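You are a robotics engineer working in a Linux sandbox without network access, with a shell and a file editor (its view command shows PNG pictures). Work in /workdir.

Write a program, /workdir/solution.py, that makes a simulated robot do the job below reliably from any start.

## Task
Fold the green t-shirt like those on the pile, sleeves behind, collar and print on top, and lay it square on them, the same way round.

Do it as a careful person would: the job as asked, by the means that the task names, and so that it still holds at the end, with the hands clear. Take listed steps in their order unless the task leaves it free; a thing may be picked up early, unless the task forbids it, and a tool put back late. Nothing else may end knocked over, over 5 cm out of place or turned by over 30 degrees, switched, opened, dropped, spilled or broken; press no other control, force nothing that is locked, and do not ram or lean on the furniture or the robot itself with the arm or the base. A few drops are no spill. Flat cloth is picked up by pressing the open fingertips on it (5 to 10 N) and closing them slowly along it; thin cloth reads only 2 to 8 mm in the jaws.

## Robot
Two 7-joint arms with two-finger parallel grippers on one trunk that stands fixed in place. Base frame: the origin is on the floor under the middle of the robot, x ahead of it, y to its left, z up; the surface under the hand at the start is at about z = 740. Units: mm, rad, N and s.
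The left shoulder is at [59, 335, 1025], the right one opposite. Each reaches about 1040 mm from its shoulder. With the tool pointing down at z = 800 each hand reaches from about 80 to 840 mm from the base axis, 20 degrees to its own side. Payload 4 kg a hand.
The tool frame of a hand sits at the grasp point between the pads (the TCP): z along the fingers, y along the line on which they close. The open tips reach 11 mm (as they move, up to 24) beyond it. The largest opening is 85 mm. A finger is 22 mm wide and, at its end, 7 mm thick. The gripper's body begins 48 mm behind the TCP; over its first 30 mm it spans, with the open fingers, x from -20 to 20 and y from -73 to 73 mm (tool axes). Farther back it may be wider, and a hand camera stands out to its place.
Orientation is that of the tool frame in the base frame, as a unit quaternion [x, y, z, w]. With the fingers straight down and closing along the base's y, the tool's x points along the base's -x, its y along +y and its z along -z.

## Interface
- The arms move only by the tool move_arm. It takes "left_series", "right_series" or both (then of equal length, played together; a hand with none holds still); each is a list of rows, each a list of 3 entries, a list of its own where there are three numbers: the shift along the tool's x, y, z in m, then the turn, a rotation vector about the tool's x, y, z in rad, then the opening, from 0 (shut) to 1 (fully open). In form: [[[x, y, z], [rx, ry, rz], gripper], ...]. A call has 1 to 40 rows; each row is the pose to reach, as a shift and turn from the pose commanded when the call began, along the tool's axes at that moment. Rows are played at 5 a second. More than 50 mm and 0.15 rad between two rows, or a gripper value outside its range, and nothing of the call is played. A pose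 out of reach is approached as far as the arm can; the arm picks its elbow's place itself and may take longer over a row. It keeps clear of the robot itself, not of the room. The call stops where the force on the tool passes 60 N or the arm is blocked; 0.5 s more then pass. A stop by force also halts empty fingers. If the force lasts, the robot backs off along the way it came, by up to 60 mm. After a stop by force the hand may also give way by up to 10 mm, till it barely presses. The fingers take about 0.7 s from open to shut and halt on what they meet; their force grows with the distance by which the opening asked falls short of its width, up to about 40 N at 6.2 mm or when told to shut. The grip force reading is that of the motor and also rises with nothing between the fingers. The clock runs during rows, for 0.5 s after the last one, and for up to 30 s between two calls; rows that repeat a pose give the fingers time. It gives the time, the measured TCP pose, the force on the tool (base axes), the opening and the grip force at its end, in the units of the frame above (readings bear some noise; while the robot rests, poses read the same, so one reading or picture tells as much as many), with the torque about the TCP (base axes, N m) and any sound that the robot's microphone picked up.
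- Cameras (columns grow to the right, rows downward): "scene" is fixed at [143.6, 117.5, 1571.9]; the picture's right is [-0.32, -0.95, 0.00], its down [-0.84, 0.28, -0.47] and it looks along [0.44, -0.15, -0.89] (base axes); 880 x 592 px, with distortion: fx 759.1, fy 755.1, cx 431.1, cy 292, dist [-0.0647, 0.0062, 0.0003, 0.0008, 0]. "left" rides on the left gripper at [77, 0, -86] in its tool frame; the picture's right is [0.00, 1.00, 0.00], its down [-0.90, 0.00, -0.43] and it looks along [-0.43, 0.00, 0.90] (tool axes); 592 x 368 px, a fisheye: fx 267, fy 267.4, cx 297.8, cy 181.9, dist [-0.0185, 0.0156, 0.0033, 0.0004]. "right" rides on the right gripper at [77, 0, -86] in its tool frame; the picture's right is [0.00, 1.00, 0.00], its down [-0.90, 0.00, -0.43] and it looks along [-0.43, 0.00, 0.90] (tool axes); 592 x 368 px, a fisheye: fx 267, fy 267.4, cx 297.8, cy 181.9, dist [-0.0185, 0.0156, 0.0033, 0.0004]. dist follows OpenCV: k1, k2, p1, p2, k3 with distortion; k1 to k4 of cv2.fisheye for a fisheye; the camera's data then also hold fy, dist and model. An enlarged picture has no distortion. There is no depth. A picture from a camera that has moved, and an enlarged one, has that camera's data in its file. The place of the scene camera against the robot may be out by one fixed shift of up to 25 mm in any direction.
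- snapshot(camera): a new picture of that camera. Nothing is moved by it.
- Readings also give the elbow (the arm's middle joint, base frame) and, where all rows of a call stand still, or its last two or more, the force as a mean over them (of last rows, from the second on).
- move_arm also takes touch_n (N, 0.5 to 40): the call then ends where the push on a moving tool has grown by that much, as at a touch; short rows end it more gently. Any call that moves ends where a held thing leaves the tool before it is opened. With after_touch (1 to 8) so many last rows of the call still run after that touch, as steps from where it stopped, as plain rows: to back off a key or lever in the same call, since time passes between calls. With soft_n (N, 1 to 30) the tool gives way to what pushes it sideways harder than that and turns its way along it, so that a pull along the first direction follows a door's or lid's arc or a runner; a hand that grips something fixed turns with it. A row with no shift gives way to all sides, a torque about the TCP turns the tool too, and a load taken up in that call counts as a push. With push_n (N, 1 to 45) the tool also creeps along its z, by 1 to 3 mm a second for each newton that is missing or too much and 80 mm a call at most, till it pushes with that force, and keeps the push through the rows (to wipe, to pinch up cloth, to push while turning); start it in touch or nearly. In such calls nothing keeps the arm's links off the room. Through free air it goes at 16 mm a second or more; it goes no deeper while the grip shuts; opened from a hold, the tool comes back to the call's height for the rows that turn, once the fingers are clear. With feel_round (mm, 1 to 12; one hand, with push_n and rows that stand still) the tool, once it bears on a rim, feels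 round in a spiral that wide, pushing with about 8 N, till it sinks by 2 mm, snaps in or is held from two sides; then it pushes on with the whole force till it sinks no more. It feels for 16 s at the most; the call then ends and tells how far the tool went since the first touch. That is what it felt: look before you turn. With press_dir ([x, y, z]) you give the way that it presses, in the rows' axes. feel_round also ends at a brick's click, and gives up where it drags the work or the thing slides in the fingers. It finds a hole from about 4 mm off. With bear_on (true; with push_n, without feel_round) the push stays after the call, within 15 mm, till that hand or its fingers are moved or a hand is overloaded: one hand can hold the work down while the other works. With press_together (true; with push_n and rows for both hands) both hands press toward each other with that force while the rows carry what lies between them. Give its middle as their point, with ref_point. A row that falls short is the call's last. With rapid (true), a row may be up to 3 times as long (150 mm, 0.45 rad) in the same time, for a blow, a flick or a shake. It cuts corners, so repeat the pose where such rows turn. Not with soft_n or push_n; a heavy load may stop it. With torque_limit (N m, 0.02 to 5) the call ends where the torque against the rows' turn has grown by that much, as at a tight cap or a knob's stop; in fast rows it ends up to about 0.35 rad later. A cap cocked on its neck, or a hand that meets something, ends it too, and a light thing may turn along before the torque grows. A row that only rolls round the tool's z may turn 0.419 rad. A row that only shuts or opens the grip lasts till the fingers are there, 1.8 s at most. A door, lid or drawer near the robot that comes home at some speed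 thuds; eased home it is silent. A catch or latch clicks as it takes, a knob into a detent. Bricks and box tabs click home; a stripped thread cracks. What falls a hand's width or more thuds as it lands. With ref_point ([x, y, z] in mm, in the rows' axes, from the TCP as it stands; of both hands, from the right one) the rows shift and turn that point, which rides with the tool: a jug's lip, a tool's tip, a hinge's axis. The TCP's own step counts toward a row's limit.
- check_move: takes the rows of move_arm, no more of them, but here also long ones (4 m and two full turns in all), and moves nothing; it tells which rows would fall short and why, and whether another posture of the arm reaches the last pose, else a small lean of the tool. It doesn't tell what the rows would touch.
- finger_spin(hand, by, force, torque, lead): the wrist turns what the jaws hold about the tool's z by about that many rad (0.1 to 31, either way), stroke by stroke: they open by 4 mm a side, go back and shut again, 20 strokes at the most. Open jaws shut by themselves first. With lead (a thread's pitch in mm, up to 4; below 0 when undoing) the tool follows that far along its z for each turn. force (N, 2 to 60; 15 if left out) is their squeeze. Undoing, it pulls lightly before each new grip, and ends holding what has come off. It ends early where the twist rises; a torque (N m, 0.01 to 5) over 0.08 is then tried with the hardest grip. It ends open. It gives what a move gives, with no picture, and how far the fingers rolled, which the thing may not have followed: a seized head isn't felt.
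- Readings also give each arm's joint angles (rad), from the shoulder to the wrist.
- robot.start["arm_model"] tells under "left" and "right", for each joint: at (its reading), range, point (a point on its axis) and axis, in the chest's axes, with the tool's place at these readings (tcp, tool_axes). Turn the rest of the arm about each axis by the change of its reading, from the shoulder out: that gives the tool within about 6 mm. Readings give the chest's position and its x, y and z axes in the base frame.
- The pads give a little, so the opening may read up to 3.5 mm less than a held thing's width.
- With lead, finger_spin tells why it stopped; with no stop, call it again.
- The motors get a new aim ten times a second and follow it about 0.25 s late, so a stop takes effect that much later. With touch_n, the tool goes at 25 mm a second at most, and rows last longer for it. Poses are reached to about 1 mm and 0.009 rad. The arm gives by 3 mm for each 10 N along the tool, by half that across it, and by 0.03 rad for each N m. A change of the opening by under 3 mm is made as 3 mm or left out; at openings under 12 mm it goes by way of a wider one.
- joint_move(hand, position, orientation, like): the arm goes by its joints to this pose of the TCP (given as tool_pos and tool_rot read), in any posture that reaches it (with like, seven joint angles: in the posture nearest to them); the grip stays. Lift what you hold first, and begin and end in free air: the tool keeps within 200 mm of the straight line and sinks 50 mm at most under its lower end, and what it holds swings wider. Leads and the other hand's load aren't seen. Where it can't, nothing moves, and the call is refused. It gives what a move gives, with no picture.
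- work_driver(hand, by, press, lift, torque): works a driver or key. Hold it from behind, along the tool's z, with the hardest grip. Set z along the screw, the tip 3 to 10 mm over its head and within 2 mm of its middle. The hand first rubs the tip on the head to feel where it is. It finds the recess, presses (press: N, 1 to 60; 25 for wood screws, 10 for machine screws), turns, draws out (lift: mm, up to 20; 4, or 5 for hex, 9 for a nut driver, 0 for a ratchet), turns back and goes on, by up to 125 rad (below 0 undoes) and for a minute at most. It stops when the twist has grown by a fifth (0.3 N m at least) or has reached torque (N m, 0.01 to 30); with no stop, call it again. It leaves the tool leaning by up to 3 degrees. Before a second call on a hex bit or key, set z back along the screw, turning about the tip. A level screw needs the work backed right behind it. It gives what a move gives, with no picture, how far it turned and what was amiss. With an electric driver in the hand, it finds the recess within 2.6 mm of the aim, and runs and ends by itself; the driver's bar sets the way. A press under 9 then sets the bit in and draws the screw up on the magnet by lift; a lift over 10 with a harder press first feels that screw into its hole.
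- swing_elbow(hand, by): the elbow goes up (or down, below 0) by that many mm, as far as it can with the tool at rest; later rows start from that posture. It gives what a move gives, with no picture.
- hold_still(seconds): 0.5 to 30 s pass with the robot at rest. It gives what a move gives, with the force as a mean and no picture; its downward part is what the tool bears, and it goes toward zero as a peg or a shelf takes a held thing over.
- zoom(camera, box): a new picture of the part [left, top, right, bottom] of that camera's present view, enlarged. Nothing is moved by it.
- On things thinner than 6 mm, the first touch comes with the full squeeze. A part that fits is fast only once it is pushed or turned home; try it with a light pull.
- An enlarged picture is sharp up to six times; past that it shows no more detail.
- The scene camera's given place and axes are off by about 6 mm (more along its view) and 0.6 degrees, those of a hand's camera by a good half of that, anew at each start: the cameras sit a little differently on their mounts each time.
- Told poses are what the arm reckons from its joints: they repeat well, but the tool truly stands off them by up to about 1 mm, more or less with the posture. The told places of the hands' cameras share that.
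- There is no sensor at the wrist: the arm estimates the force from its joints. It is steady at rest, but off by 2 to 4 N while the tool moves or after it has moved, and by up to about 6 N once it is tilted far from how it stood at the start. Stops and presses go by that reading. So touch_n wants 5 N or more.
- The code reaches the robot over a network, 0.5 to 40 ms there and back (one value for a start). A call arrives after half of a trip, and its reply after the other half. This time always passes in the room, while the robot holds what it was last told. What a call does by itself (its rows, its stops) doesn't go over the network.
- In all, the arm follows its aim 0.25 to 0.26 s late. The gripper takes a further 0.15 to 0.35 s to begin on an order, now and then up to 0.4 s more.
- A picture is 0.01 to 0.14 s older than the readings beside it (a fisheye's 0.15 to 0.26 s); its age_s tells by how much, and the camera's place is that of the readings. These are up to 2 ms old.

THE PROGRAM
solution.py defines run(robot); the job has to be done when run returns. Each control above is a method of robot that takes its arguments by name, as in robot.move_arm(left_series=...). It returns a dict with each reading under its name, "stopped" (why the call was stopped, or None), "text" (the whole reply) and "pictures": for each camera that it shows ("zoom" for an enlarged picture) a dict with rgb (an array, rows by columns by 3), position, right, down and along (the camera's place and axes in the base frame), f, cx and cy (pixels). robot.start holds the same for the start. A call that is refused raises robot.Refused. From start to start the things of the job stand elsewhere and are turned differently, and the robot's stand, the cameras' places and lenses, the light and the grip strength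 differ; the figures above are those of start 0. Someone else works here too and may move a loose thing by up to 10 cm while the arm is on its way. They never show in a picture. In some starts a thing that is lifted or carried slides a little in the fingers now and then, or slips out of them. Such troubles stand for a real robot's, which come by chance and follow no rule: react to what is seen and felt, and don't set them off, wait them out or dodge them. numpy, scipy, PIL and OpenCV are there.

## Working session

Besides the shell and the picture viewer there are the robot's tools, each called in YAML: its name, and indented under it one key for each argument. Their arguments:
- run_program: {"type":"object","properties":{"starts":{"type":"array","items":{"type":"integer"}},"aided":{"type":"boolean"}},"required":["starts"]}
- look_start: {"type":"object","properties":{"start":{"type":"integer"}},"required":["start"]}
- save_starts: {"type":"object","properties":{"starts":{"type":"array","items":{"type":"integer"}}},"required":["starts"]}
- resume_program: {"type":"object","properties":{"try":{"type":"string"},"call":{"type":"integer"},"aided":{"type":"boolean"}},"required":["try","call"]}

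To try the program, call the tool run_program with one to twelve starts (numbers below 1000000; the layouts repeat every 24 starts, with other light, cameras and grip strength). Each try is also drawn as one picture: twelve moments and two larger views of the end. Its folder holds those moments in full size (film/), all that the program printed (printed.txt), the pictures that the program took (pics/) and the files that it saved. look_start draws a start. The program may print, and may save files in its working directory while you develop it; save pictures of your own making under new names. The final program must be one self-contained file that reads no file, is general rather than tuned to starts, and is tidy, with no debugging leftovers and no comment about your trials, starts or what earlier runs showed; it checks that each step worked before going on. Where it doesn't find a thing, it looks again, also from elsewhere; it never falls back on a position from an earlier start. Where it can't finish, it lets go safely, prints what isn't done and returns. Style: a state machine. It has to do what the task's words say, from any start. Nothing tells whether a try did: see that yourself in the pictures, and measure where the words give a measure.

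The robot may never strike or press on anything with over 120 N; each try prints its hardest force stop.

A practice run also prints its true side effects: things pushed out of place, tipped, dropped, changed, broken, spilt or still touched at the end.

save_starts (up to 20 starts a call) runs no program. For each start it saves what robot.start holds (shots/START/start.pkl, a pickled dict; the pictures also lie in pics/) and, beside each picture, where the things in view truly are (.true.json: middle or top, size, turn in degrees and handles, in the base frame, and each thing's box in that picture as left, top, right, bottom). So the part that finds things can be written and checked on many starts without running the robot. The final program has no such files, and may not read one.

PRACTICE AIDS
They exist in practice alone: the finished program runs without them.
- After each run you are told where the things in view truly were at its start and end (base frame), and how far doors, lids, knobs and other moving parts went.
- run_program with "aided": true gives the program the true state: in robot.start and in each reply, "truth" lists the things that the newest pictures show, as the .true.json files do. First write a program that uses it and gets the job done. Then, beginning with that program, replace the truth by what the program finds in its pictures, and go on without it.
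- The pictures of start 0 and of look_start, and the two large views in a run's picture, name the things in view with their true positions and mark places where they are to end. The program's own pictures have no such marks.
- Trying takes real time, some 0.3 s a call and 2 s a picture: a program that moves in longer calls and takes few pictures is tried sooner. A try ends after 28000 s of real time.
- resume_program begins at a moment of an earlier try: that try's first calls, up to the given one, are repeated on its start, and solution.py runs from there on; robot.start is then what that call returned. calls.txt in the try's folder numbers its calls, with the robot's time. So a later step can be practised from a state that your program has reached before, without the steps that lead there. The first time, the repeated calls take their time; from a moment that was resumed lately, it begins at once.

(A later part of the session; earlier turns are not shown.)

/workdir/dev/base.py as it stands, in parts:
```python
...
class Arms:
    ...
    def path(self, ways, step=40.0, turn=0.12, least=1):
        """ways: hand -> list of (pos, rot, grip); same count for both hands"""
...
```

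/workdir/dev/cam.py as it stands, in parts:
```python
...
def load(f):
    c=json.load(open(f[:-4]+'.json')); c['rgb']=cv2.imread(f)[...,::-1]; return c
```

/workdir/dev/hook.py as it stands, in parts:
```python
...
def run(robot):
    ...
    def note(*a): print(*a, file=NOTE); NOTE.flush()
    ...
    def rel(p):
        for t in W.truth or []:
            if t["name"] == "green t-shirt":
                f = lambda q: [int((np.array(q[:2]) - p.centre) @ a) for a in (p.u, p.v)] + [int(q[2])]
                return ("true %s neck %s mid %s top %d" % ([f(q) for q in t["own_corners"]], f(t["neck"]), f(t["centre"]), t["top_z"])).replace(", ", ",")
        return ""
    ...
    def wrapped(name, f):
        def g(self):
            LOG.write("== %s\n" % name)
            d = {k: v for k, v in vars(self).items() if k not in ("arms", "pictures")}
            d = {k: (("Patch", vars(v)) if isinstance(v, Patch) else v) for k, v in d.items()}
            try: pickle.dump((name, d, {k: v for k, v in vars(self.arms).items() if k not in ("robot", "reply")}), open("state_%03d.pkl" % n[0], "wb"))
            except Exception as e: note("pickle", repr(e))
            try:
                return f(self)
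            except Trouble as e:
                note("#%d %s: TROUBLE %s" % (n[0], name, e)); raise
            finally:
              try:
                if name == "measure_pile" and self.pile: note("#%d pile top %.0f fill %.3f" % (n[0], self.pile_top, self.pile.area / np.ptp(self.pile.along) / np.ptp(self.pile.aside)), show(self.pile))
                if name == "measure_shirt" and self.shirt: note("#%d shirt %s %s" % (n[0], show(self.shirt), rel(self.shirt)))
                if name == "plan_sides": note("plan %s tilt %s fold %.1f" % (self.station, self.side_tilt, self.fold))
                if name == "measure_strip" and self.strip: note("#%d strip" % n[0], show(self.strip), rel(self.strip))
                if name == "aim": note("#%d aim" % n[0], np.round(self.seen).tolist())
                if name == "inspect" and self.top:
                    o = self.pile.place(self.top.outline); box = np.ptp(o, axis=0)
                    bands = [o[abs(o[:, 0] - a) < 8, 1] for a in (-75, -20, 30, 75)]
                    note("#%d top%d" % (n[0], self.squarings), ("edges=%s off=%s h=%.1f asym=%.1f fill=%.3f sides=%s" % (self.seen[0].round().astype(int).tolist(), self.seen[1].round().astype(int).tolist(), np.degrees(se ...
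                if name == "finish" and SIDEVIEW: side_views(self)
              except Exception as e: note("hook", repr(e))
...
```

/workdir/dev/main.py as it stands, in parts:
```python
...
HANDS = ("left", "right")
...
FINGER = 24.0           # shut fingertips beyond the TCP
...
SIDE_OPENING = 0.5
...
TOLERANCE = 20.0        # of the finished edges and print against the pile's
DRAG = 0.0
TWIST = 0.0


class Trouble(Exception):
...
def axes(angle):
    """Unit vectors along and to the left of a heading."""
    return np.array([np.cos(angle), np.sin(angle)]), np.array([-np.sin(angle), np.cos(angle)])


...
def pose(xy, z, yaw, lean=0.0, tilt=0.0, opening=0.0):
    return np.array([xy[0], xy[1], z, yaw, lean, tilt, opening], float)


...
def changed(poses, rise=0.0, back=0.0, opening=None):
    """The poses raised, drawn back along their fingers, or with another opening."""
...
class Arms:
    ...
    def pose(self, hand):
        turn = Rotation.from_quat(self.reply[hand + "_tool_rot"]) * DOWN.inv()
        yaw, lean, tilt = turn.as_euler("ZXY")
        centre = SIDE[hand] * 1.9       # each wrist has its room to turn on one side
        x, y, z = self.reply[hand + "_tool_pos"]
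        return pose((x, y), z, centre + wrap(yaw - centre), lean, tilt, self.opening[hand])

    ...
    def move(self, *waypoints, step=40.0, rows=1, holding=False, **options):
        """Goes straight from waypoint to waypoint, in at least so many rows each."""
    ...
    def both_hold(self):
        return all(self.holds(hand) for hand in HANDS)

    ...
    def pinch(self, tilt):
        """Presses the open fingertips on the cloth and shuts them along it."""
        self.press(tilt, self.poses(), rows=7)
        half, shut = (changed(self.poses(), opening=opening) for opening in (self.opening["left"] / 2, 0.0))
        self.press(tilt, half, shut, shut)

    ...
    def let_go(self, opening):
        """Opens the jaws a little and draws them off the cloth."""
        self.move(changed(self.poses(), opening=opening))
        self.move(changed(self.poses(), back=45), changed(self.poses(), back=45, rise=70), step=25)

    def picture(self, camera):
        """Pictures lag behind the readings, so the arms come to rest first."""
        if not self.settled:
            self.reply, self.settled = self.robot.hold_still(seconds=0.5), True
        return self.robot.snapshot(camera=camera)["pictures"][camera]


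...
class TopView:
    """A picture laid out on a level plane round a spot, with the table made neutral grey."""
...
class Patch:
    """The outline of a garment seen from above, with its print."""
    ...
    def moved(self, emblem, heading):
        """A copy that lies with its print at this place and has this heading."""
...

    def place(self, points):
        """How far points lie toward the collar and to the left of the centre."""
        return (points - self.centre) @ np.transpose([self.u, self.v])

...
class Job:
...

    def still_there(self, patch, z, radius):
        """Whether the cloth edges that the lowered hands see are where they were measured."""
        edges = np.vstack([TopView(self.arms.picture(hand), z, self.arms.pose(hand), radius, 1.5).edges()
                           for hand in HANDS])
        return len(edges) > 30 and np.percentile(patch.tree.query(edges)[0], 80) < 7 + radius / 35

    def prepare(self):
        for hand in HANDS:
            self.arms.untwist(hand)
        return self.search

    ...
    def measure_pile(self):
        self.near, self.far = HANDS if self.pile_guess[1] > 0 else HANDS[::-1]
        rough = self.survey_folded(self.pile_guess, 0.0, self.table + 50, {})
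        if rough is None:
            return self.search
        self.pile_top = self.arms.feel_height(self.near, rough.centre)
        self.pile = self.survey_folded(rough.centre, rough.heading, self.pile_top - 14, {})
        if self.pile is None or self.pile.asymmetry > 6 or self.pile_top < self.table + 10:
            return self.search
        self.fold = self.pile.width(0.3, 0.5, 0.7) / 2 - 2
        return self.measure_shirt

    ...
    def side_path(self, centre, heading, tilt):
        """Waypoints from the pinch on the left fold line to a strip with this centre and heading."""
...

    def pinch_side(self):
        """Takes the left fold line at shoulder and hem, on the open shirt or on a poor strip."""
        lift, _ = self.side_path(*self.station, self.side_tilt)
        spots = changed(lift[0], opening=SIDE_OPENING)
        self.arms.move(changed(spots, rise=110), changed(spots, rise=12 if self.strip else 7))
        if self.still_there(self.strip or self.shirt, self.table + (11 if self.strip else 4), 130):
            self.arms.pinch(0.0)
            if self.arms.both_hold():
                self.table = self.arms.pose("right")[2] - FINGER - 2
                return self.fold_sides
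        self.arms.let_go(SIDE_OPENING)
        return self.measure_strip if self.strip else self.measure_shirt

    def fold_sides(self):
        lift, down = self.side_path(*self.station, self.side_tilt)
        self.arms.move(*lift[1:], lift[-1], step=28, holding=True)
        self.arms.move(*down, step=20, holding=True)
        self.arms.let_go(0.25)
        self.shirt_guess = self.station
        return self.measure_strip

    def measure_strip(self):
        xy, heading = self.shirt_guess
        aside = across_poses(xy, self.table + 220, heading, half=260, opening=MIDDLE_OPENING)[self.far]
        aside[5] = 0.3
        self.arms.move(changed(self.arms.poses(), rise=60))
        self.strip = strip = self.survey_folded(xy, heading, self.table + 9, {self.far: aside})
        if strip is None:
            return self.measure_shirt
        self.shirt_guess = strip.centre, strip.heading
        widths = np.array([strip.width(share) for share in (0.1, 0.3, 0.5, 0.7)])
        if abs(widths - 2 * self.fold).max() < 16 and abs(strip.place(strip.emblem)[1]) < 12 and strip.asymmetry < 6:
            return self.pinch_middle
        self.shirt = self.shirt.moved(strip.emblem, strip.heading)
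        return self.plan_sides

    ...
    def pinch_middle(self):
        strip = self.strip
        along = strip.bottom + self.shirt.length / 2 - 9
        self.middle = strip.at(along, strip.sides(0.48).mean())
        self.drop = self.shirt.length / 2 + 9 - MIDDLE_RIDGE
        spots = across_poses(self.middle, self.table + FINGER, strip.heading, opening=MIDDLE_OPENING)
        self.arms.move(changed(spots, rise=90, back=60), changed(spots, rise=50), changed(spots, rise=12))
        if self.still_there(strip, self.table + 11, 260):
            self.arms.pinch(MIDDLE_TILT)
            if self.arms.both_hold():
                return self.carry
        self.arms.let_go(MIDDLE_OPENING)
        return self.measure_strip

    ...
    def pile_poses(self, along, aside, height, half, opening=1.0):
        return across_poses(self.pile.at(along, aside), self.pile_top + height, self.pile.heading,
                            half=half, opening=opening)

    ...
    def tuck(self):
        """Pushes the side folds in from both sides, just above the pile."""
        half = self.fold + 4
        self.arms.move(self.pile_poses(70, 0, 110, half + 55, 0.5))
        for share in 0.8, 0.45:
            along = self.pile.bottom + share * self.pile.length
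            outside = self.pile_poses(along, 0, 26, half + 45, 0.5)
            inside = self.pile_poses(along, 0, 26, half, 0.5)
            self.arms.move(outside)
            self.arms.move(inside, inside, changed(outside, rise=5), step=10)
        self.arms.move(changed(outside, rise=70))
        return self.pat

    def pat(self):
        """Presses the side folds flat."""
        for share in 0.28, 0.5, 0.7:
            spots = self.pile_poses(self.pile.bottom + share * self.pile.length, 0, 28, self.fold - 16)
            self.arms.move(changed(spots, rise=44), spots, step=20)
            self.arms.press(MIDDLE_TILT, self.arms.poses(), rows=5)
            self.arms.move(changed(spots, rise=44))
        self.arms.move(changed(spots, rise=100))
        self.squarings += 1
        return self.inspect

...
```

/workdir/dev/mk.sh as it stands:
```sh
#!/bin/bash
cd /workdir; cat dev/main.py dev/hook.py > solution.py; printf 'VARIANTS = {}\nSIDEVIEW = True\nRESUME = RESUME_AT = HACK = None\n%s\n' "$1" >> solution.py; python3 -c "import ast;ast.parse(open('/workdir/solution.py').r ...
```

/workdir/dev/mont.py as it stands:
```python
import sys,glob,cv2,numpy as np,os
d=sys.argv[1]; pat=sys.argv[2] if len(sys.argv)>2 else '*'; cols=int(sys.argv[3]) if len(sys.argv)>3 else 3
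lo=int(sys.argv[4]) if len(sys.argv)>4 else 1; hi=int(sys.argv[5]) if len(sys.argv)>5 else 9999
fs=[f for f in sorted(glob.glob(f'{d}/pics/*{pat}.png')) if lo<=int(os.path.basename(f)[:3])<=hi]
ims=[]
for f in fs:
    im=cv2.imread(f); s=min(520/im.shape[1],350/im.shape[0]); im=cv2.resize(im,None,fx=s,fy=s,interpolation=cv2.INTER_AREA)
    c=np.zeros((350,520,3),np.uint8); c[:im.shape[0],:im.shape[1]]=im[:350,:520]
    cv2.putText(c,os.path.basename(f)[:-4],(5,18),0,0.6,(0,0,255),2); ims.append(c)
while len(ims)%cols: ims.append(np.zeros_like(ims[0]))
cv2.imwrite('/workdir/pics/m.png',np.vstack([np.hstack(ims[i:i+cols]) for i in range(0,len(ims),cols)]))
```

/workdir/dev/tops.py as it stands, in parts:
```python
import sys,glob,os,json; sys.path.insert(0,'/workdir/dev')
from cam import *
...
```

```bash
cd /workdir; for d in runs/019*; do echo "== $d"; grep -v " shirt c=\|^plan\|^real" $d/notes.txt | sed 's/true \[.*\]\] neck/neck/; s/\(pile top.*\) c=.*/\1/' | cut -c1-230; done; python3 dev/res.py 019
```

```text
== runs/019_start1008
#12 pile top 804 fill 0.924
#59 None ['left hand out of reach, approached as far as the arm can: row 2 (row 2: joint 4 at its end (1 is at the shoulder); short by 4.0 mm and 0.0 rad)']
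== runs/019_start1009
#9 pile top 803 fill 0.930
#26 strip c=[502,-5] h=44.8 L=433 [-207,226] asym=2.7 emb=[116,0] sides=[[-88,88],[-87,87],[-86,85],[-84,83],[-76,83]] neck [213,-3,742] mid [15,4,748] top 769
#38 aim [[-6.0, -3.0], [3.0, 1.0]]
#45 top0 edges=[7,-8,2,2] off=[0,-3] h=-1.4 asym=1.9 fill=0.876 sides=[[-82,80],[-90,83],[-95,87],[-97,91]] neck [98,-8,812] mid [-4,1,816] top 843
#65 top1 edges=[6,-4,1,3] off=[1,-2] h=-0.3 asym=1.9 fill=0.883 sides=[[-82,83],[-88,85],[-91,90],[-92,91]] neck [97,-4,809] mid [-5,1,815] top 833
== runs/019_start1010
variant {'DRAG': 25}
#12 pile top 804 fill 0.924
#29 strip c=[525,33] h=52.0 L=436 [-211,225] asym=2.6 emb=[111,4] sides=[[-86,89],[-88,88],[-91,89],[-90,88],[-84,88]] neck [216,0,742] mid [18,1,747] top 765
#41 aim [[8.0, -2.0], [2.0, -3.0]]
#48 top0 edges=[-4,3,8,17] off=[-2,8] h=3.9 asym=2.3 fill=0.852 sides=[[-84,88],[-85,97],[-86,106],[-87,106]] neck [107,19,808] mid [-3,4,815] top 852
#72 top1 edges=[-3,-2,6,12] off=[-2,4] h=2.3 asym=2.8 fill=0.841 sides=[[-84,86],[-88,92],[-90,97],[-90,102]] neck [107,12,805] mid [-3,2,814] top 835
== runs/019_start1011
variant {'DRAG': 25}
#12 pile top 803 fill 0.924
#29 strip c=[494,-6] h=43.3 L=431 [-207,224] asym=2.4 emb=[113,-2] sides=[[-83,84],[-83,84],[-85,83],[-84,83],[-75,84]] neck [221,-3,742] mid [22,2,747] top 766
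#41 aim [[4.0, 0.0], [5.0, 1.0]]
#48 top0 edges=[-1,3,10,11] off=[-3,-2] h=2.5 asym=2.6 fill=0.836 sides=[[-81,80],[-83,85],[-86,94],[-83,100]] neck [107,5,813] mid [-1,4,816] top 842
#68 top1 edges=[-3,4,7,8] off=[-3,-2] h=2.7 asym=2.4 fill=0.848 sides=[[-80,80],[-84,84],[-85,90],[-82,97]] neck [107,4,811] mid [-1,3,815] top 836
== runs/019_start1012
variant {'TWIST': 0.15}
#12 pile top 804 fill 0.921
#29 strip c=[491,27] h=51.7 L=442 [-212,230] asym=2.7 emb=[117,-1] sides=[[-93,95],[-93,93],[-94,92],[-91,90],[-85,92]] neck [218,-6,742] mid [21,-2,747] top 766
#41 aim [[5.0, -9.0], [-4.0, -3.0]]
#48 top0 edges=[0,4,2,7] off=[10,-5] h=1.0 asym=4.6 fill=0.893 sides=[[-86,91],[-87,90],[-87,97],[-83,100]] neck [103,-16,804] mid [-3,0,818] top 843
#68 top1 edges=[-1,6,3,7] off=[11,-5] h=1.6 asym=4.2 fill=0.897 sides=[[-84,95],[-85,91],[-83,97],[-82,100]] neck [108,-13,804] mid [-3,1,816] top 840
== runs/019_start1013
variant {'TWIST': 0.15}
#9 pile top 803 fill 0.924
#26 strip c=[495,22] h=52.7 L=439 [-208,231] asym=3.2 emb=[116,8] sides=[[-95,99],[-95,94],[-94,93],[-90,89],[-85,88]] neck [217,6,742] mid [18,2,747] top 767
#40 strip c=[495,26] h=51.4 L=436 [-205,231] asym=2.8 emb=[118,10] sides=[[-94,99],[-94,92],[-91,91],[-87,86],[-81,83]] neck [218,5,742] mid [19,3,747] top 768
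#54 strip c=[496,24] h=51.7 L=436 [-205,231] asym=2.3 emb=[118,11] sides=[[-94,95],[-93,92],[-90,90],[-86,86],[-80,83]] neck [218,3,742] mid [20,2,747] top 771
#66 aim [[-8.0, -5.0], [-1.0, -2.0]]
#73 top0 edges=[4,0,0,4] off=[2,6] h=1.0 asym=3.3 fill=0.866 sides=[[-86,86],[-84,89],[-91,95],[-82,93]] neck [97,-4,805] mid [-6,5,819] top 843
#93 top1 edges=[4,4,-1,3] off=[4,4] h=1.4 asym=2.9 fill=0.886 sides=[[-85,88],[-83,87],[-87,94],[-82,95]] neck [98,-3,804] mid [-6,5,817] top 839
```

View /workdir/pics/o.png

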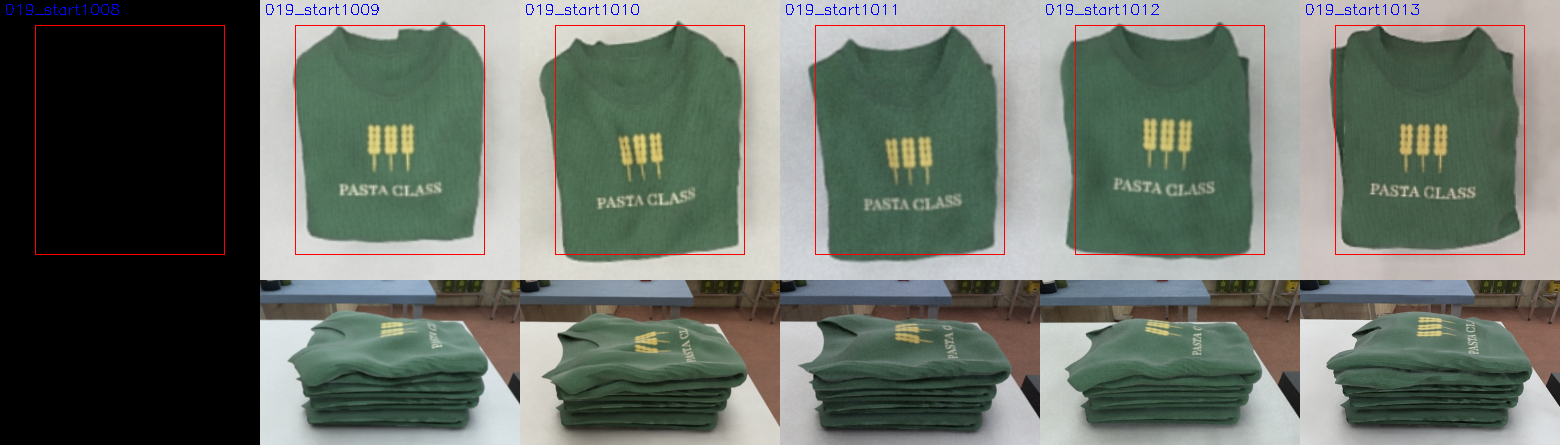

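```bash
cd /workdir; for d in runs/019*; do grep -m2 " shirt c=\|^plan" $d/notes.txt | sed 's/sides=.*\]\] true/true/' | cut -c1-250; grep -A2 "== pinch_side" $d/log.txt | head -3 | tail -1 | cut -c1-170; grep -A1 "== fold_sides" $d/log.txt | head -2 | tail -1| cut -c1-170; done; ls runs/019_start1008/pics/*.png | head -12 | xargs -n1 basename | tr '\n' ' '; python3 dev/mont.py runs/019_start1008 '[t]' 3 17 26
```

```text
#15 shirt c=[519,-43] h=1.4 L=441 [-222,220] asym=0.8 emb=[100,0] true [[-217,163,742],[-218,-169,742],[126,-256,742],[129,247,743]] neck [216,-4,742] mid [13,-4,742] top 749
plan (array([520.,   0.]), 0.9) tilt 0.0 fold 85.7
20 t=30.5 real=45 stop=None l p=[700.  49. 771.] F=[1. 0. 2.] w=42.4 g=0 | r p=[312.  37. 772.] F=[-0.  0. -1.] w=42.4 g=0 
#12 shirt c=[513,57] h=-0.6 L=445 [-224,221] asym=0.7 emb=[101,0] true [[-230,166,742],[-231,-166,742],[113,-253,743],[116,251,743]] neck [203,-1,742] mid [0,0,742] top 748
plan (array([500.,   0.]), 0.75) tilt 0.0 fold 86.1
17 t=29.7 real=51 stop=None l p=[699. 141. 764.] F=[-3. -1.  7.] w=42.9 g=1 | r p=[306. 146. 764.] F=[-2. -3.  8.] w=42.9 g=1 
19 t=40.5 real=145 stop=None l p=[ 588.  195. 1104.] F=[-1. -2. -1.] w=4.6 g=5 | r p=[ 304.  -74. 1106.] F=[-3.  1. -2.] w=3.4 g=9 
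#15 shirt c=[537,75] h=5.9 L=442 [-222,220] asym=0.7 emb=[100,0] true [[-224,165,742],[-224,-168,742],[121,-253,743],[121,251,743]] neck [210,-1,742] mid [7,-1,742] top 748
plan (array([520.,  30.]), 0.9) tilt 0.0 fold 86.8
20 t=31.6 real=52 stop=None l p=[709. 180. 764.] F=[-3.  1.  8.] w=42.8 g=1 | r p=[328. 142. 765.] F=[ 1. -0.  6.] w=42.8 g=1 
22 t=42.4 real=140 stop=None l p=[ 578.  230. 1102.] F=[-2.  1. -1.] w=4.0 g=11 | r p=[ 341.  -75. 1106.] F=[0. 0. 1.] w=3.6 g=9 
#15 shirt c=[462,87] h=11.7 L=447 [-225,222] asym=0.8 emb=[101,0] true [[-228,163,742],[-230,-169,742],[115,-256,743],[118,247,743]] neck [204,-5,742] mid [1,-4,742] top 748
plan (array([500.,   0.]), 0.75) tilt 0.0 fold 85.6
20 t=31.9 real=55 stop=None l p=[627. 208. 764.] F=[-1. -0.  6.] w=42.2 g=0 | r p=[243. 130. 765.] F=[ 1. -1.  6.] w=42.2 g=1 
22 t=43.2 real=147 stop=None l p=[ 587.  195. 1106.] F=[-2. -2. -0.] w=3.8 g=10 | r p=[ 299.  -73. 1107.] F=[-0. -0. -0.] w=3.5 g=10 
#15 shirt c=[511,62] h=-3.5 L=438 [-220,218] asym=0.8 emb=[99,0] true [[-226,164,742],[-226,-168,742],[119,-254,743],[119,250,743]] neck [208,-1,742] mid [4,-1,742] top 748
plan (array([500.,  30.]), 0.9) tilt 0.0 fold 88.6
20 t=31.6 real=52 stop=None l p=[696. 141. 764.] F=[-2.  0.  7.] w=42.8 g=0 | r p=[317. 164. 764.] F=[-0. -2.  7.] w=43.2 g=1 
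22 t=42.8 real=140 stop=None l p=[ 562.  226. 1103.] F=[-1. -3. -1.] w=4.3 g=8 | r p=[ 323.  -74. 1104.] F=[ 1.  1. -1.] w=3.1 g=29 
#12 shirt c=[493,30] h=-6.1 L=449 [-226,223] asym=0.8 emb=[101,0] true [[-234,169,742],[-233,-163,742],[113,-248,743],[112,256,743]] neck [200,4,742] mid [-2,3,742] top 748
plan (array([500.,  30.]), 0.9) tilt 0.0 fold 88.0
17 t=31.5 real=51 stop=None l p=[686.  96. 765.] F=[-1.  2.  7.] w=42.5 g=1 | r p=[298. 141. 764.] F=[ 1. -0.  8.] w=43.7 g=1 
19 t=42.8 real=143 stop=None l p=[ 560.  234. 1110.] F=[-0. -1.  0.] w=4.1 g=9 | r p=[ 316.  -77. 1110.] F=[0. 1. 1.] w=3.6 g=27 
000_left.png 000_right.png 000_scene.png 003_right.png 007_right.png 014_right.png 018_right.png 022_left.png 023_right.png 029_right.png 033_left.png 034_right.png 
```

View /workdir/pics/m.png

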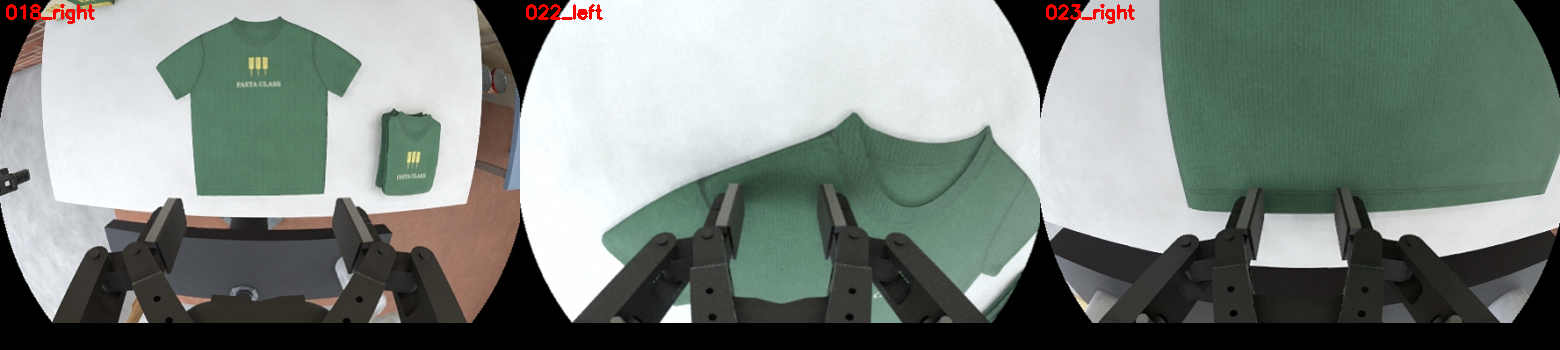

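```bash
cd /workdir; python3 - <<'E'
s=open('dev/main.py').read()
def rep(a,b):
    global s
    assert s.count(a)==1,(a,s.count(a))
    s=s.replace(a,b)
a=s.index("    def still_there"); b=s.index("    def prepare")
s=s[:a]+'''    def seen_close(self, patch, z, radius, most):
        """The patch moved onto the cloth edges that the lowered hands see, or None if it is further off."""
        edges = np.vstack([TopView(self.arms.picture(hand), z, self.arms.pose(hand), radius, 1.5).edges()
                           for hand in HANDS])
        if len(edges) < 60:
            return None
        fitted, misfit = patch.fitted(edges)
        return fitted if misfit < 7 and np.linalg.norm(fitted.outline - patch.outline, axis=1).mean() < most else None

'''+s[b:]
rep('''    def place(self, points):''','''    def fitted(self, edges):
        """A copy shifted and turned onto these edge points, and their mean distance from it."""
        def misfit(guess):
            along, aside = ((edges - self.emblem - guess[:2]) @ axis for axis in axes(guess[2] / 200))
            return np.minimum(self.tree.query(self.emblem + np.c_[along, aside])[0], 25).mean()

        best = minimize(misfit, [0, 0, 0], method="Nelder-Mead",
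                        options={"initial_simplex": np.r_[[[0, 0, 0]], 8 * np.eye(3)], "xatol": 0.2, "fatol": 0.01})
        return self.moved(self.emblem + best.x[:2], self.heading + best.x[2] / 200), best.fun

    def place(self, points):''')
a=s.index("    def pinch_side"); b=s.index("    def fold_sides")
s=s[:a]+'''    def side_spots(self, rise):
        return changed(self.side_path(*self.station, self.side_tilt)[0][0], rise=rise, opening=SIDE_OPENING)

    def pinch_side(self):
        """Takes the left fold line at shoulder and hem, on the open shirt or on a poor strip."""
        self.arms.move(self.side_spots(110), self.side_spots(16))
        seen = self.seen_close(self.strip or self.shirt, self.table + (11 if self.strip else 4), 150, 30)
        if seen:
            self.shirt = self.shirt.moved(seen.emblem, seen.heading)
            self.arms.move(self.side_spots(14), self.side_spots(6))
            self.arms.pinch(0.0)
            if self.arms.both_hold():
                self.table = self.arms.pose("right")[2] - FINGER - 2
                return self.fold_sides
        self.arms.let_go(SIDE_OPENING)
        return self.measure_strip if self.strip else self.measure_shirt

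'''+s[b:]
rep("if self.still_there(strip, self.table + 11, 260):","if self.seen_close(strip, self.table + 11, 260, 16):")
rep("0.5, 0.7) / 2 - 2","0.5, 0.7) / 2 + 1")
rep("half = self.fold + 4","half = self.fold + 1")
rep("self.fold - 16)","self.fold - 18)")
rep("for share in 0.8, 0.45:","for share in 0.85, 0.5:")
rep("self.shirt.length / 2 - 9","self.shirt.length / 2 - 12"); rep("self.shirt.length / 2 + 9 -","self.shirt.length / 2 + 12 -")
rep("self.arms.move(*lift[1:], lift[-1], step=28, holding=True)","self.arms.move(*lift[1:], *lift[-1:] * SETTLE, step=28, holding=True)")
rep("DRAG = 0.0\nTWIST = 0.0","DRAG = 0.0\nTWIST = 0.1\nSETTLE = 8              # rows in which the hanging cloth stops swinging\nPATS = ((0.28, 18), (0.5, 18), (0.7, 18))")
rep('''        for share in 0.28, 0.5, 0.7:
            spots = self.pile_poses(self.pile.bottom + share * self.pile.length, 0, 28, self.fold - 18)''','''        for share, inset in PATS:
            spots = self.pile_poses(self.pile.bottom + share * self.pile.length, 0, 28, self.fold - inset)''')
rep("abs(widths - 2 * self.fold).max() < 16","abs(widths - 2 * self.fold).max() < 20")
rep("abs(strip.place(strip.emblem)[1]) < 12","abs(strip.place(strip.emblem)[1]) < 14")
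open('dev/main.py','w').write(s)
h=open('dev/hook.py').read()
h=h.replace('''                if name == "plan_sides"''','''                if name == "pinch_side": note("#%d fitted" % n[0], rel(self.shirt))
                if name == "plan_sides"''')
open('dev/hook.py','w').write(h)
E
cat > dev/t3.py <<'E'
import sys,glob,os,pickle; sys.path.insert(0,'/workdir/dev')
from cam import load
from main import *
def L(f):
    p=load(f); return {k:(np.array(v) if isinstance(v,list) else v) for k,v in p.items()}
for d in sorted(glob.glob('runs/019*')):
    fs=[f for f in sorted(glob.glob(d+'/pics/*left.png')) if L(f)['position'][2]<930]
    S=[pickle.load(open(f,'rb')) for f in sorted(glob.glob(d+'/state*'))]
    for name,key,z,r,f in (('pinch_side','shirt',744,150,fs[0]),('pinch_middle','strip',751,260,fs[-3] if len(fs)>2 else None)):
        st=[s for s in S if s[0]==name]
        if not st: continue
        if name=='pinch_middle': f=[g for g in fs if L(g)['position'][2]>875 and L(g)['along'][2]<-.9][-1]
        p=Patch.__new__(Patch); vars(p).update(st[0][1][key][1])
        k=int(os.path.basename(f)[:3]); P=[L(f),L(d+'/pics/%03d_right.png'%(k+1))]
        e=np.vstack([TopView(q,z,q['position'][:2]-(77*p.u if key=='shirt' else 0),r,1.5).edges() for q in P])
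        g,m=p.fitted(e); print(d,key,len(e),round(m,1),p.place(g.centre).round(1),round(np.degrees(g.heading-p.heading),1))
E
python3 dev/t3.py
```

```text
runs/019_start1008 shirt 395 3.2 [11.6 -1.2] 0.6
runs/019_start1009 shirt 364 1.9 [ 0.1 -3.9] 0.6
runs/019_start1009 strip 876 4.5 [-6.8  0.5] -0.1
runs/019_start1010 shirt 330 1.2 [4.1 2.3] 0.2
runs/019_start1010 strip 893 3.6 [ 0.3 -1.1] -0.5
runs/019_start1011 shirt 354 0.8 [-1.4 -5.7] 0.1
runs/019_start1011 strip 865 4.6 [ 1.7 -1. ] 0.4
runs/019_start1012 shirt 378 2.6 [3.7 4.5] 0.7
runs/019_start1012 strip 922 6.3 [-4.1 -3.2] -0.7
runs/019_start1013 shirt 360 1.1 [-5.   1.4] -0.0
runs/019_start1013 strip 909 4.4 [-4.1 -2.3] -0.4
```

```bash
cd /workdir; sed -i 's/return fitted if misfit < 7 /return fitted if misfit < 9 /' dev/main.py; cat > dev/sum.sh <<'E'
#!/bin/bash
cd /workdir; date; for r in "$@"; do for d in runs/$r*; do echo "== $d"; grep -v " shirt c=\|^plan\|^real\|pile top\| aim \|fitted" $d/notes.txt | sed 's/true \[.*\]\] neck/neck/; s/ strip c=.* L=/ strip L=/; s/\[-[0-9]*,[0-9]*\] asym/asym/' | cut -c1-230; done; done; python3 dev/res.py "$@"
E
chmod +x dev/sum.sh; dev/mk.sh 'P=dict(PATS=((0.28,18),(0.5,18),(0.7,18),(0.6,50),(0.35,50))); VARIANTS={"1008":P,"1015":P,"1016":P,"1017":P}'
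```

```text
(no output)
```

run_program:
  starts: [1008,1015,1016,1017,1018,1019,1020,1022]
  aided: true

```text
start 1008: the program ran to its end; ended at 144 s after 83 calls; force stops 0; side effects: none; picture: runs/020_start1008/film.png
truly, at the start (base frame, mm): green t-shirt middle [532.0, -47.0, 742.0], its own corners (two of the hem, then the upper outer ends) [[297.0, 115.0, 742.0], [304.0, -218.0, 742.0], [652.0, -296.0, 742.0], [642.0, 208.0, 743.0]], the middle of its top edge [735.0, -42.0, 742.0], 100% lying open; folded green t-shirt middle [421.0, -449.0, 792.0], turned -90.0 degrees; folded green t-shirt middle [427.0, -455.0, 771.0], turned -89.0 degrees; folded green t-shirt middle [430.0, -450.0, 750.0], turned -91.0 degrees
truly, at the end (base frame, mm): green t-shirt middle [406.0, -441.0, 815.0], its own corners (two of the hem, then the upper outer ends) [[499.0, -407.0, 804.0], [493.0, -458.0, 812.0], [446.0, -429.0, 810.0], [467.0, -478.0, 824.0]], the middle of its top edge [522.0, -450.0, 804.0], 27% lying open; folded green t-shirt middle [419.0, -444.0, 792.0], turned -90.0 degrees; folded green t-shirt middle [426.0, -450.0, 771.0], turned -88.0 degrees; folded green t-shirt middle [429.0, -445.0, 750.0], turned -91.0 degrees
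The shirt is folded and lies square on the pile.

start 1015: the program ran to its end; ended at 137 s after 79 calls; force stops 0; side effects: none; picture: runs/020_start1015/film.png
truly, at the start (base frame, mm): green t-shirt middle [546.0, 90.0, 742.0], its own corners (two of the hem, then the upper outer ends) [[369.0, 314.0, 742.0], [277.0, -6.0, 742.0], [587.0, -184.0, 743.0], [726.0, 301.0, 743.0]], the middle of its top edge [741.0, 34.0, 742.0], 100% lying open; folded green t-shirt middle [421.0, -349.0, 792.0], turned -90.0 degrees; folded green t-shirt middle [427.0, -355.0, 771.0], turned -89.0 degrees; folded green t-shirt middle [430.0, -351.0, 750.0], turned -91.0 degrees
truly, at the end (base frame, mm): green t-shirt middle [408.0, -346.0, 815.0], its own corners (two of the hem, then the upper outer ends) [[468.0, -316.0, 811.0], [490.0, -355.0, 809.0], [465.0, -317.0, 815.0], [477.0, -373.0, 827.0]], the middle of its top edge [520.0, -357.0, 804.0], 27% lying open; folded green t-shirt middle [421.0, -349.0, 792.0], turned -90.0 degrees; folded green t-shirt middle [427.0, -355.0, 771.0], turned -89.0 degrees; folded green t-shirt middle [430.0, -351.0, 750.0], turned -91.0 degrees
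The shirt is folded and lies square on the pile.

start 1016: the program ran to its end; ended at 153 s after 84 calls; force stops 0; side effects: none; picture: runs/020_start1016/film.png
truly, at the start (base frame, mm): green t-shirt middle [447.0, 37.0, 742.0], its own corners (two of the hem, then the upper outer ends) [[211.0, 198.0, 742.0], [220.0, -135.0, 742.0], [568.0, -212.0, 743.0], [555.0, 292.0, 743.0]], the middle of its top edge [650.0, 42.0, 742.0], 100% lying open; folded green t-shirt middle [371.0, -349.0, 792.0], turned -90.0 degrees; folded green t-shirt middle [377.0, -355.0, 771.0], turned -89.0 degrees; folded green t-shirt middle [380.0, -351.0, 750.0], turned -91.0 degrees; fusilli box middle [837.0, 530.0, 832.0], turned -99.0 degrees
truly, at the end (base frame, mm): green t-shirt middle [352.0, -339.0, 814.0], its own corners (two of the hem, then the upper outer ends) [[446.0, -265.0, 807.0], [435.0, -356.0, 811.0], [405.0, -314.0, 808.0], [413.0, -365.0, 830.0]], the middle of its top edge [467.0, -351.0, 804.0], 28% lying open; folded green t-shirt middle [368.0, -347.0, 792.0], turned -90.0 degrees; folded green t-shirt middle [378.0, -348.0, 750.0], turned -91.0 degrees; folded green t-shirt middle [375.0, -353.0, 771.0], turned -88.0 degrees
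The shirt is folded and lies square on the pile.

start 1017: the program ran to its end; ended at 154 s after 77 calls; force stops 0; side effects: none; picture: runs/020_start1017/film.png
truly, at the start (base frame, mm): green t-shirt middle [481.0, 81.0, 742.0], its own corners (two of the hem, then the upper outer ends) [[279.0, 283.0, 742.0], [226.0, -46.0, 742.0], [554.0, -187.0, 743.0], [635.0, 311.0, 743.0]], the middle of its top edge [681.0, 48.0, 742.0], 100% lying open; fusilli box middle [837.0, 480.0, 832.0], turned -99.0 degrees; folded green t-shirt middle [371.0, -399.0, 792.0], turned -90.0 degrees; folded green t-shirt middle [377.0, -405.0, 771.0], turned -89.0 degrees; folded green t-shirt middle [380.0, -401.0, 750.0], turned -91.0 degrees
truly, at the end (base frame, mm): green t-shirt middle [362.0, -394.0, 815.0], its own corners (two of the hem, then the upper outer ends) [[471.0, -361.0, 810.0], [437.0, -425.0, 816.0], [415.0, -382.0, 816.0], [410.0, -443.0, 831.0]], the middle of its top edge [473.0, -397.0, 806.0], 26% lying open; folded green t-shirt middle [371.0, -399.0, 792.0], turned -90.0 degrees; folded green t-shirt middle [380.0, -401.0, 750.0], turned -91.0 degrees; folded green t-shirt middle [377.0, -405.0, 771.0], turned -89.0 degrees
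The shirt is folded and lies square on the pile.

start 1018: the program ran to its end; ended at 136 s after 74 calls; force stops 0; side effects: none; picture: runs/020_start1018/film.png
truly, at the start (base frame, mm): green t-shirt middle [465.0, 26.0, 742.0], its own corners (two of the hem, then the upper outer ends) [[218.0, 168.0, 742.0], [251.0, -163.0, 742.0], [604.0, -214.0, 743.0], [554.0, 288.0, 743.0]], the middle of its top edge [667.0, 46.0, 742.0], 100% lying open; folded green t-shirt middle [371.0, -449.0, 792.0], turned -90.0 degrees; folded green t-shirt middle [377.0, -455.0, 771.0], turned -89.0 degrees; folded green t-shirt middle [380.0, -450.0, 750.0], turned -91.0 degrees; fusilli box middle [837.0, 430.0, 832.0], turned -99.0 degrees
truly, at the end (base frame, mm): green t-shirt middle [361.0, -445.0, 816.0], its own corners (two of the hem, then the upper outer ends) [[461.0, -414.0, 806.0], [444.0, -459.0, 815.0], [437.0, -431.0, 820.0], [408.0, -491.0, 828.0]], the middle of its top edge [471.0, -437.0, 804.0], 26% lying open; folded green t-shirt middle [371.0, -449.0, 792.0], turned -90.0 degrees; folded green t-shirt middle [377.0, -455.0, 771.0], turned -89.0 degrees; folded green t-shirt middle [380.0, -450.0, 750.0], turned -91.0 degrees
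The shirt is folded and lies square on the pile.

start 1019: the program ran to its end; ended at 137 s after 73 calls; force stops 0; side effects: none; picture: runs/020_start1019/film.png
truly, at the start (base frame, mm): green t-shirt middle [456.0, 51.0, 742.0], its own corners (two of the hem, then the upper outer ends) [[211.0, 197.0, 742.0], [239.0, -135.0, 742.0], [592.0, -191.0, 743.0], [549.0, 312.0, 743.0]], the middle of its top edge [658.0, 68.0, 742.0], 100% lying open; folded green t-shirt middle [371.0, -399.0, 792.0], turned -90.0 degrees; folded green t-shirt middle [377.0, -405.0, 771.0], turned -89.0 degrees; folded green t-shirt middle [380.0, -400.0, 750.0], turned -91.0 degrees
truly, at the end (base frame, mm): green t-shirt middle [366.0, -398.0, 813.0], its own corners (two of the hem, then the upper outer ends) [[476.0, -335.0, 805.0], [469.0, -426.0, 811.0], [423.0, -384.0, 809.0], [413.0, -438.0, 817.0]], the middle of its top edge [475.0, -404.0, 810.0], 29% lying open; folded green t-shirt middle [371.0, -399.0, 792.0], turned -90.0 degrees; folded green t-shirt middle [380.0, -400.0, 750.0], turned -91.0 degrees; folded green t-shirt middle [377.0, -405.0, 771.0], turned -89.0 degrees
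The shirt is folded and lies square on the pile.

start 1020: the program ran to its end; ended at 137 s after 74 calls; force stops 0; side effects: none; picture: runs/020_start1020/film.png
truly, at the start (base frame, mm): green t-shirt middle [548.0, 178.0, 742.0], its own corners (two of the hem, then the upper outer ends) [[343.0, 376.0, 742.0], [295.0, 47.0, 742.0], [625.0, -88.0, 743.0], [698.0, 411.0, 743.0]], the middle of its top edge [749.0, 149.0, 742.0], 100% lying open; folded green t-shirt middle [421.0, -299.0, 792.0], turned -90.0 degrees; folded green t-shirt middle [427.0, -305.0, 771.0], turned -89.0 degrees; folded green t-shirt middle [430.0, -301.0, 750.0], turned -91.0 degrees
truly, at the end (base frame, mm): green t-shirt middle [411.0, -296.0, 815.0], its own corners (two of the hem, then the upper outer ends) [[516.0, -257.0, 806.0], [493.0, -316.0, 816.0], [475.0, -284.0, 820.0], [456.0, -343.0, 825.0]], the middle of its top edge [520.0, -291.0, 804.0], 27% lying open; folded green t-shirt middle [421.0, -299.0, 792.0], turned -90.0 degrees; folded green t-shirt middle [430.0, -301.0, 750.0], turned -91.0 degrees; folded green t-shirt middle [427.0, -305.0, 771.0], turned -89.0 degrees
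The shirt is folded and lies square on the pile.

start 1022: the program ran to its end; ended at 131 s after 73 calls; force stops 0; side effects: none; picture: runs/020_start1022/film.png
truly, at the start (base frame, mm): green t-shirt middle [516.0, 72.0, 742.0], its own corners (two of the hem, then the upper outer ends) [[275.0, 225.0, 742.0], [295.0, -107.0, 742.0], [645.0, -173.0, 743.0], [615.0, 331.0, 743.0]], the middle of its top edge [719.0, 84.0, 742.0], 100% lying open; folded green t-shirt middle [371.0, -349.0, 792.0], turned -90.0 degrees; folded green t-shirt middle [377.0, -355.0, 771.0], turned -89.0 degrees; folded green t-shirt middle [380.0, -351.0, 750.0], turned -91.0 degrees
truly, at the end (base frame, mm): green t-shirt middle [363.0, -346.0, 815.0], its own corners (two of the hem, then the upper outer ends) [[463.0, -305.0, 811.0], [447.0, -363.0, 817.0], [431.0, -324.0, 817.0], [410.0, -390.0, 833.0]], the middle of its top edge [476.0, -343.0, 804.0], 28% lying open; folded green t-shirt middle [371.0, -349.0, 792.0], turned -90.0 degrees; folded green t-shirt middle [377.0, -355.0, 771.0], turned -89.0 degrees; folded green t-shirt middle [380.0, -351.0, 750.0], turned -91.0 degrees
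The shirt is folded and lies square on the pile.
```

```bash
/workdir/dev/sum.sh 020
```

```text
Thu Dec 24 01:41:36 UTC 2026
== runs/020_start1008
variant {'PATS': ((0.28, 18), (0.5, 18), (0.7, 18), (0.6, 50), (0.35, 50))}
#30 strip L=437 asym=2.3 emb=[111,-5] sides=[[-84,84],[-86,86],[-87,86],[-86,86],[-76,85]] neck [218,-7,742] mid [20,4,747] top 765
#49 top0 edges=[-4,0,5,2] off=[5,-15] h=0.5 asym=4.2 fill=0.870 sides=[[-84,78],[-89,81],[-88,89],[-87,90]] neck [108,-13,804] mid [-4,2,816] top 839
#79 top1 edges=[-6,8,-2,10] off=[5,-1] h=1.9 asym=3.3 fill=0.887 sides=[[-79,87],[-81,88],[-77,95],[-77,98]] neck [109,-1,804] mid [-6,11,815] top 834
== runs/020_start1015
variant {'PATS': ((0.28, 18), (0.5, 18), (0.7, 18), (0.6, 50), (0.35, 50))}
#30 strip L=440 asym=2.6 emb=[118,-8] sides=[[-89,91],[-89,88],[-88,88],[-87,87],[-80,90]] neck [222,-5,742] mid [24,4,748] top 763
#49 top0 edges=[-4,5,4,5] off=[10,-7] h=1.5 asym=3.7 fill=0.861 sides=[[-84,85],[-86,87],[-84,94],[-82,96]] neck [101,-6,804] mid [-5,5,818] top 845
#75 top1 edges=[-4,3,4,0] off=[12,-9] h=1.0 asym=3.0 fill=0.892 sides=[[-86,85],[-88,85],[-85,88],[-82,91]] neck [107,-9,804] mid [-4,3,815] top 840
== runs/020_start1016
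variant {'PATS': ((0.28, 18), (0.5, 18), (0.7, 18), (0.6, 50), (0.35, 50))}
#31 strip L=441 asym=2.9 emb=[118,-5] sides=[[-93,94],[-94,93],[-93,92],[-90,91],[-84,91]] neck [219,-10,742] mid [22,0,747] top 767
#50 top0 edges=[-2,-3,2,12] off=[11,-11] h=1.4 asym=3.7 fill=0.860 sides=[[-86,85],[-90,96],[-93,101],[-90,104]] neck [108,-16,804] mid [-5,-1,817] top 846
#80 top1 edges=[-8,3,-3,16] off=[4,-4] h=2.3 asym=3.3 fill=0.875 sides=[[-83,92],[-84,102],[-88,107],[-80,108]] neck [102,-10,804] mid [-12,4,814] top 838
== runs/020_start1017
variant {'PATS': ((0.28, 18), (0.5, 18), (0.7, 18), (0.6, 50), (0.35, 50))}
#28 strip L=434 asym=2.8 emb=[114,3] sides=[[-89,89],[-90,89],[-90,89],[-88,87],[-83,88]] neck [218,4,742] mid [19,7,748] top 767
#47 top0 edges=[2,4,8,6] off=[7,0] h=2.1 asym=2.2 fill=0.890 sides=[[-84,85],[-83,89],[-82,94],[-81,94]] neck [106,4,809] mid [-5,8,818] top 843
#73 top1 edges=[2,3,2,3] off=[6,-2] h=1.4 asym=2.6 fill=0.904 sides=[[-85,86],[-83,87],[-84,91],[-80,92]] neck [105,2,806] mid [-5,7,815] top 837
== runs/020_start1018
#27 strip L=432 asym=2.8 emb=[112,2] sides=[[-86,88],[-89,87],[-90,87],[-88,87],[-82,87]] neck [220,1,742] mid [21,2,747] top 767
#46 top0 edges=[0,1,7,9] off=[2,7] h=2.0 asym=2.0 fill=0.867 sides=[[-80,87],[-82,94],[-87,99],[-87,98]] neck [106,15,805] mid [-2,7,818] top 846
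#70 top1 edges=[-1,2,4,5] off=[3,1] h=1.8 asym=1.9 fill=0.869 sides=[[-81,86],[-83,88],[-87,94],[-83,94]] neck [107,10,804] mid [-2,4,816] top 838
== runs/020_start1019
#30 strip L=441 asym=2.9 emb=[109,4] sides=[[-89,90],[-91,90],[-93,90],[-92,90],[-84,90]] neck [213,7,742] mid [13,5,747] top 768
#49 top0 edges=[5,-16,6,12] off=[2,-3] h=-0.6 asym=2.8 fill=0.849 sides=[[-88,88],[-96,90],[-107,98],[-105,102]] neck [105,-3,810] mid [-4,4,815] top 839
#69 top1 edges=[5,-13,3,8] off=[2,-6] h=-0.7 asym=2.4 fill=0.861 sides=[[-87,89],[-95,87],[-102,94],[-103,99]] neck [104,-4,810] mid [-4,3,813] top 834
== runs/020_start1020
#29 None ['right hand out of reach, approached as far as the arm can: row 15 (row 15: joint 4 at its end (1 is at the shoulder); short by 3.0 mm and 0.017 rad)']
#31 strip L=434 asym=2.4 emb=[111,4] sides=[[-89,90],[-91,91],[-93,91],[-91,90],[-86,90]] neck [218,-3,742] mid [19,-2,747] top 768
#50 top0 edges=[1,-11,-3,7] off=[4,0] h=-1.0 asym=2.5 fill=0.877 sides=[[-86,87],[-95,90],[-100,97],[-98,97]] neck [104,0,804] mid [-4,-2,816] top 839
#70 top1 edges=[-1,-4,-1,7] off=[3,0] h=0.8 asym=2.4 fill=0.879 sides=[[-87,88],[-93,91],[-93,97],[-94,97]] neck [104,0,804] mid [-4,-1,815] top 834
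== runs/020_start1022
#30 strip L=433 asym=2.5 emb=[110,0] sides=[[-84,87],[-89,88],[-91,88],[-88,87],[-83,91]] neck [217,4,742] mid [18,6,747] top 764
#49 top0 edges=[0,-5,9,10] off=[3,3] h=0.7 asym=2.5 fill=0.853 sides=[[-81,85],[-87,90],[-95,98],[-93,100]] neck [109,11,805] mid [-2,7,817] top 843
#69 top1 edges=[0,-6,5,8] off=[4,1] h=-0.0 asym=2.0 fill=0.868 sides=[[-82,87],[-87,89],[-94,94],[-94,97]] neck [110,8,804] mid [-2,6,815] top 838
```

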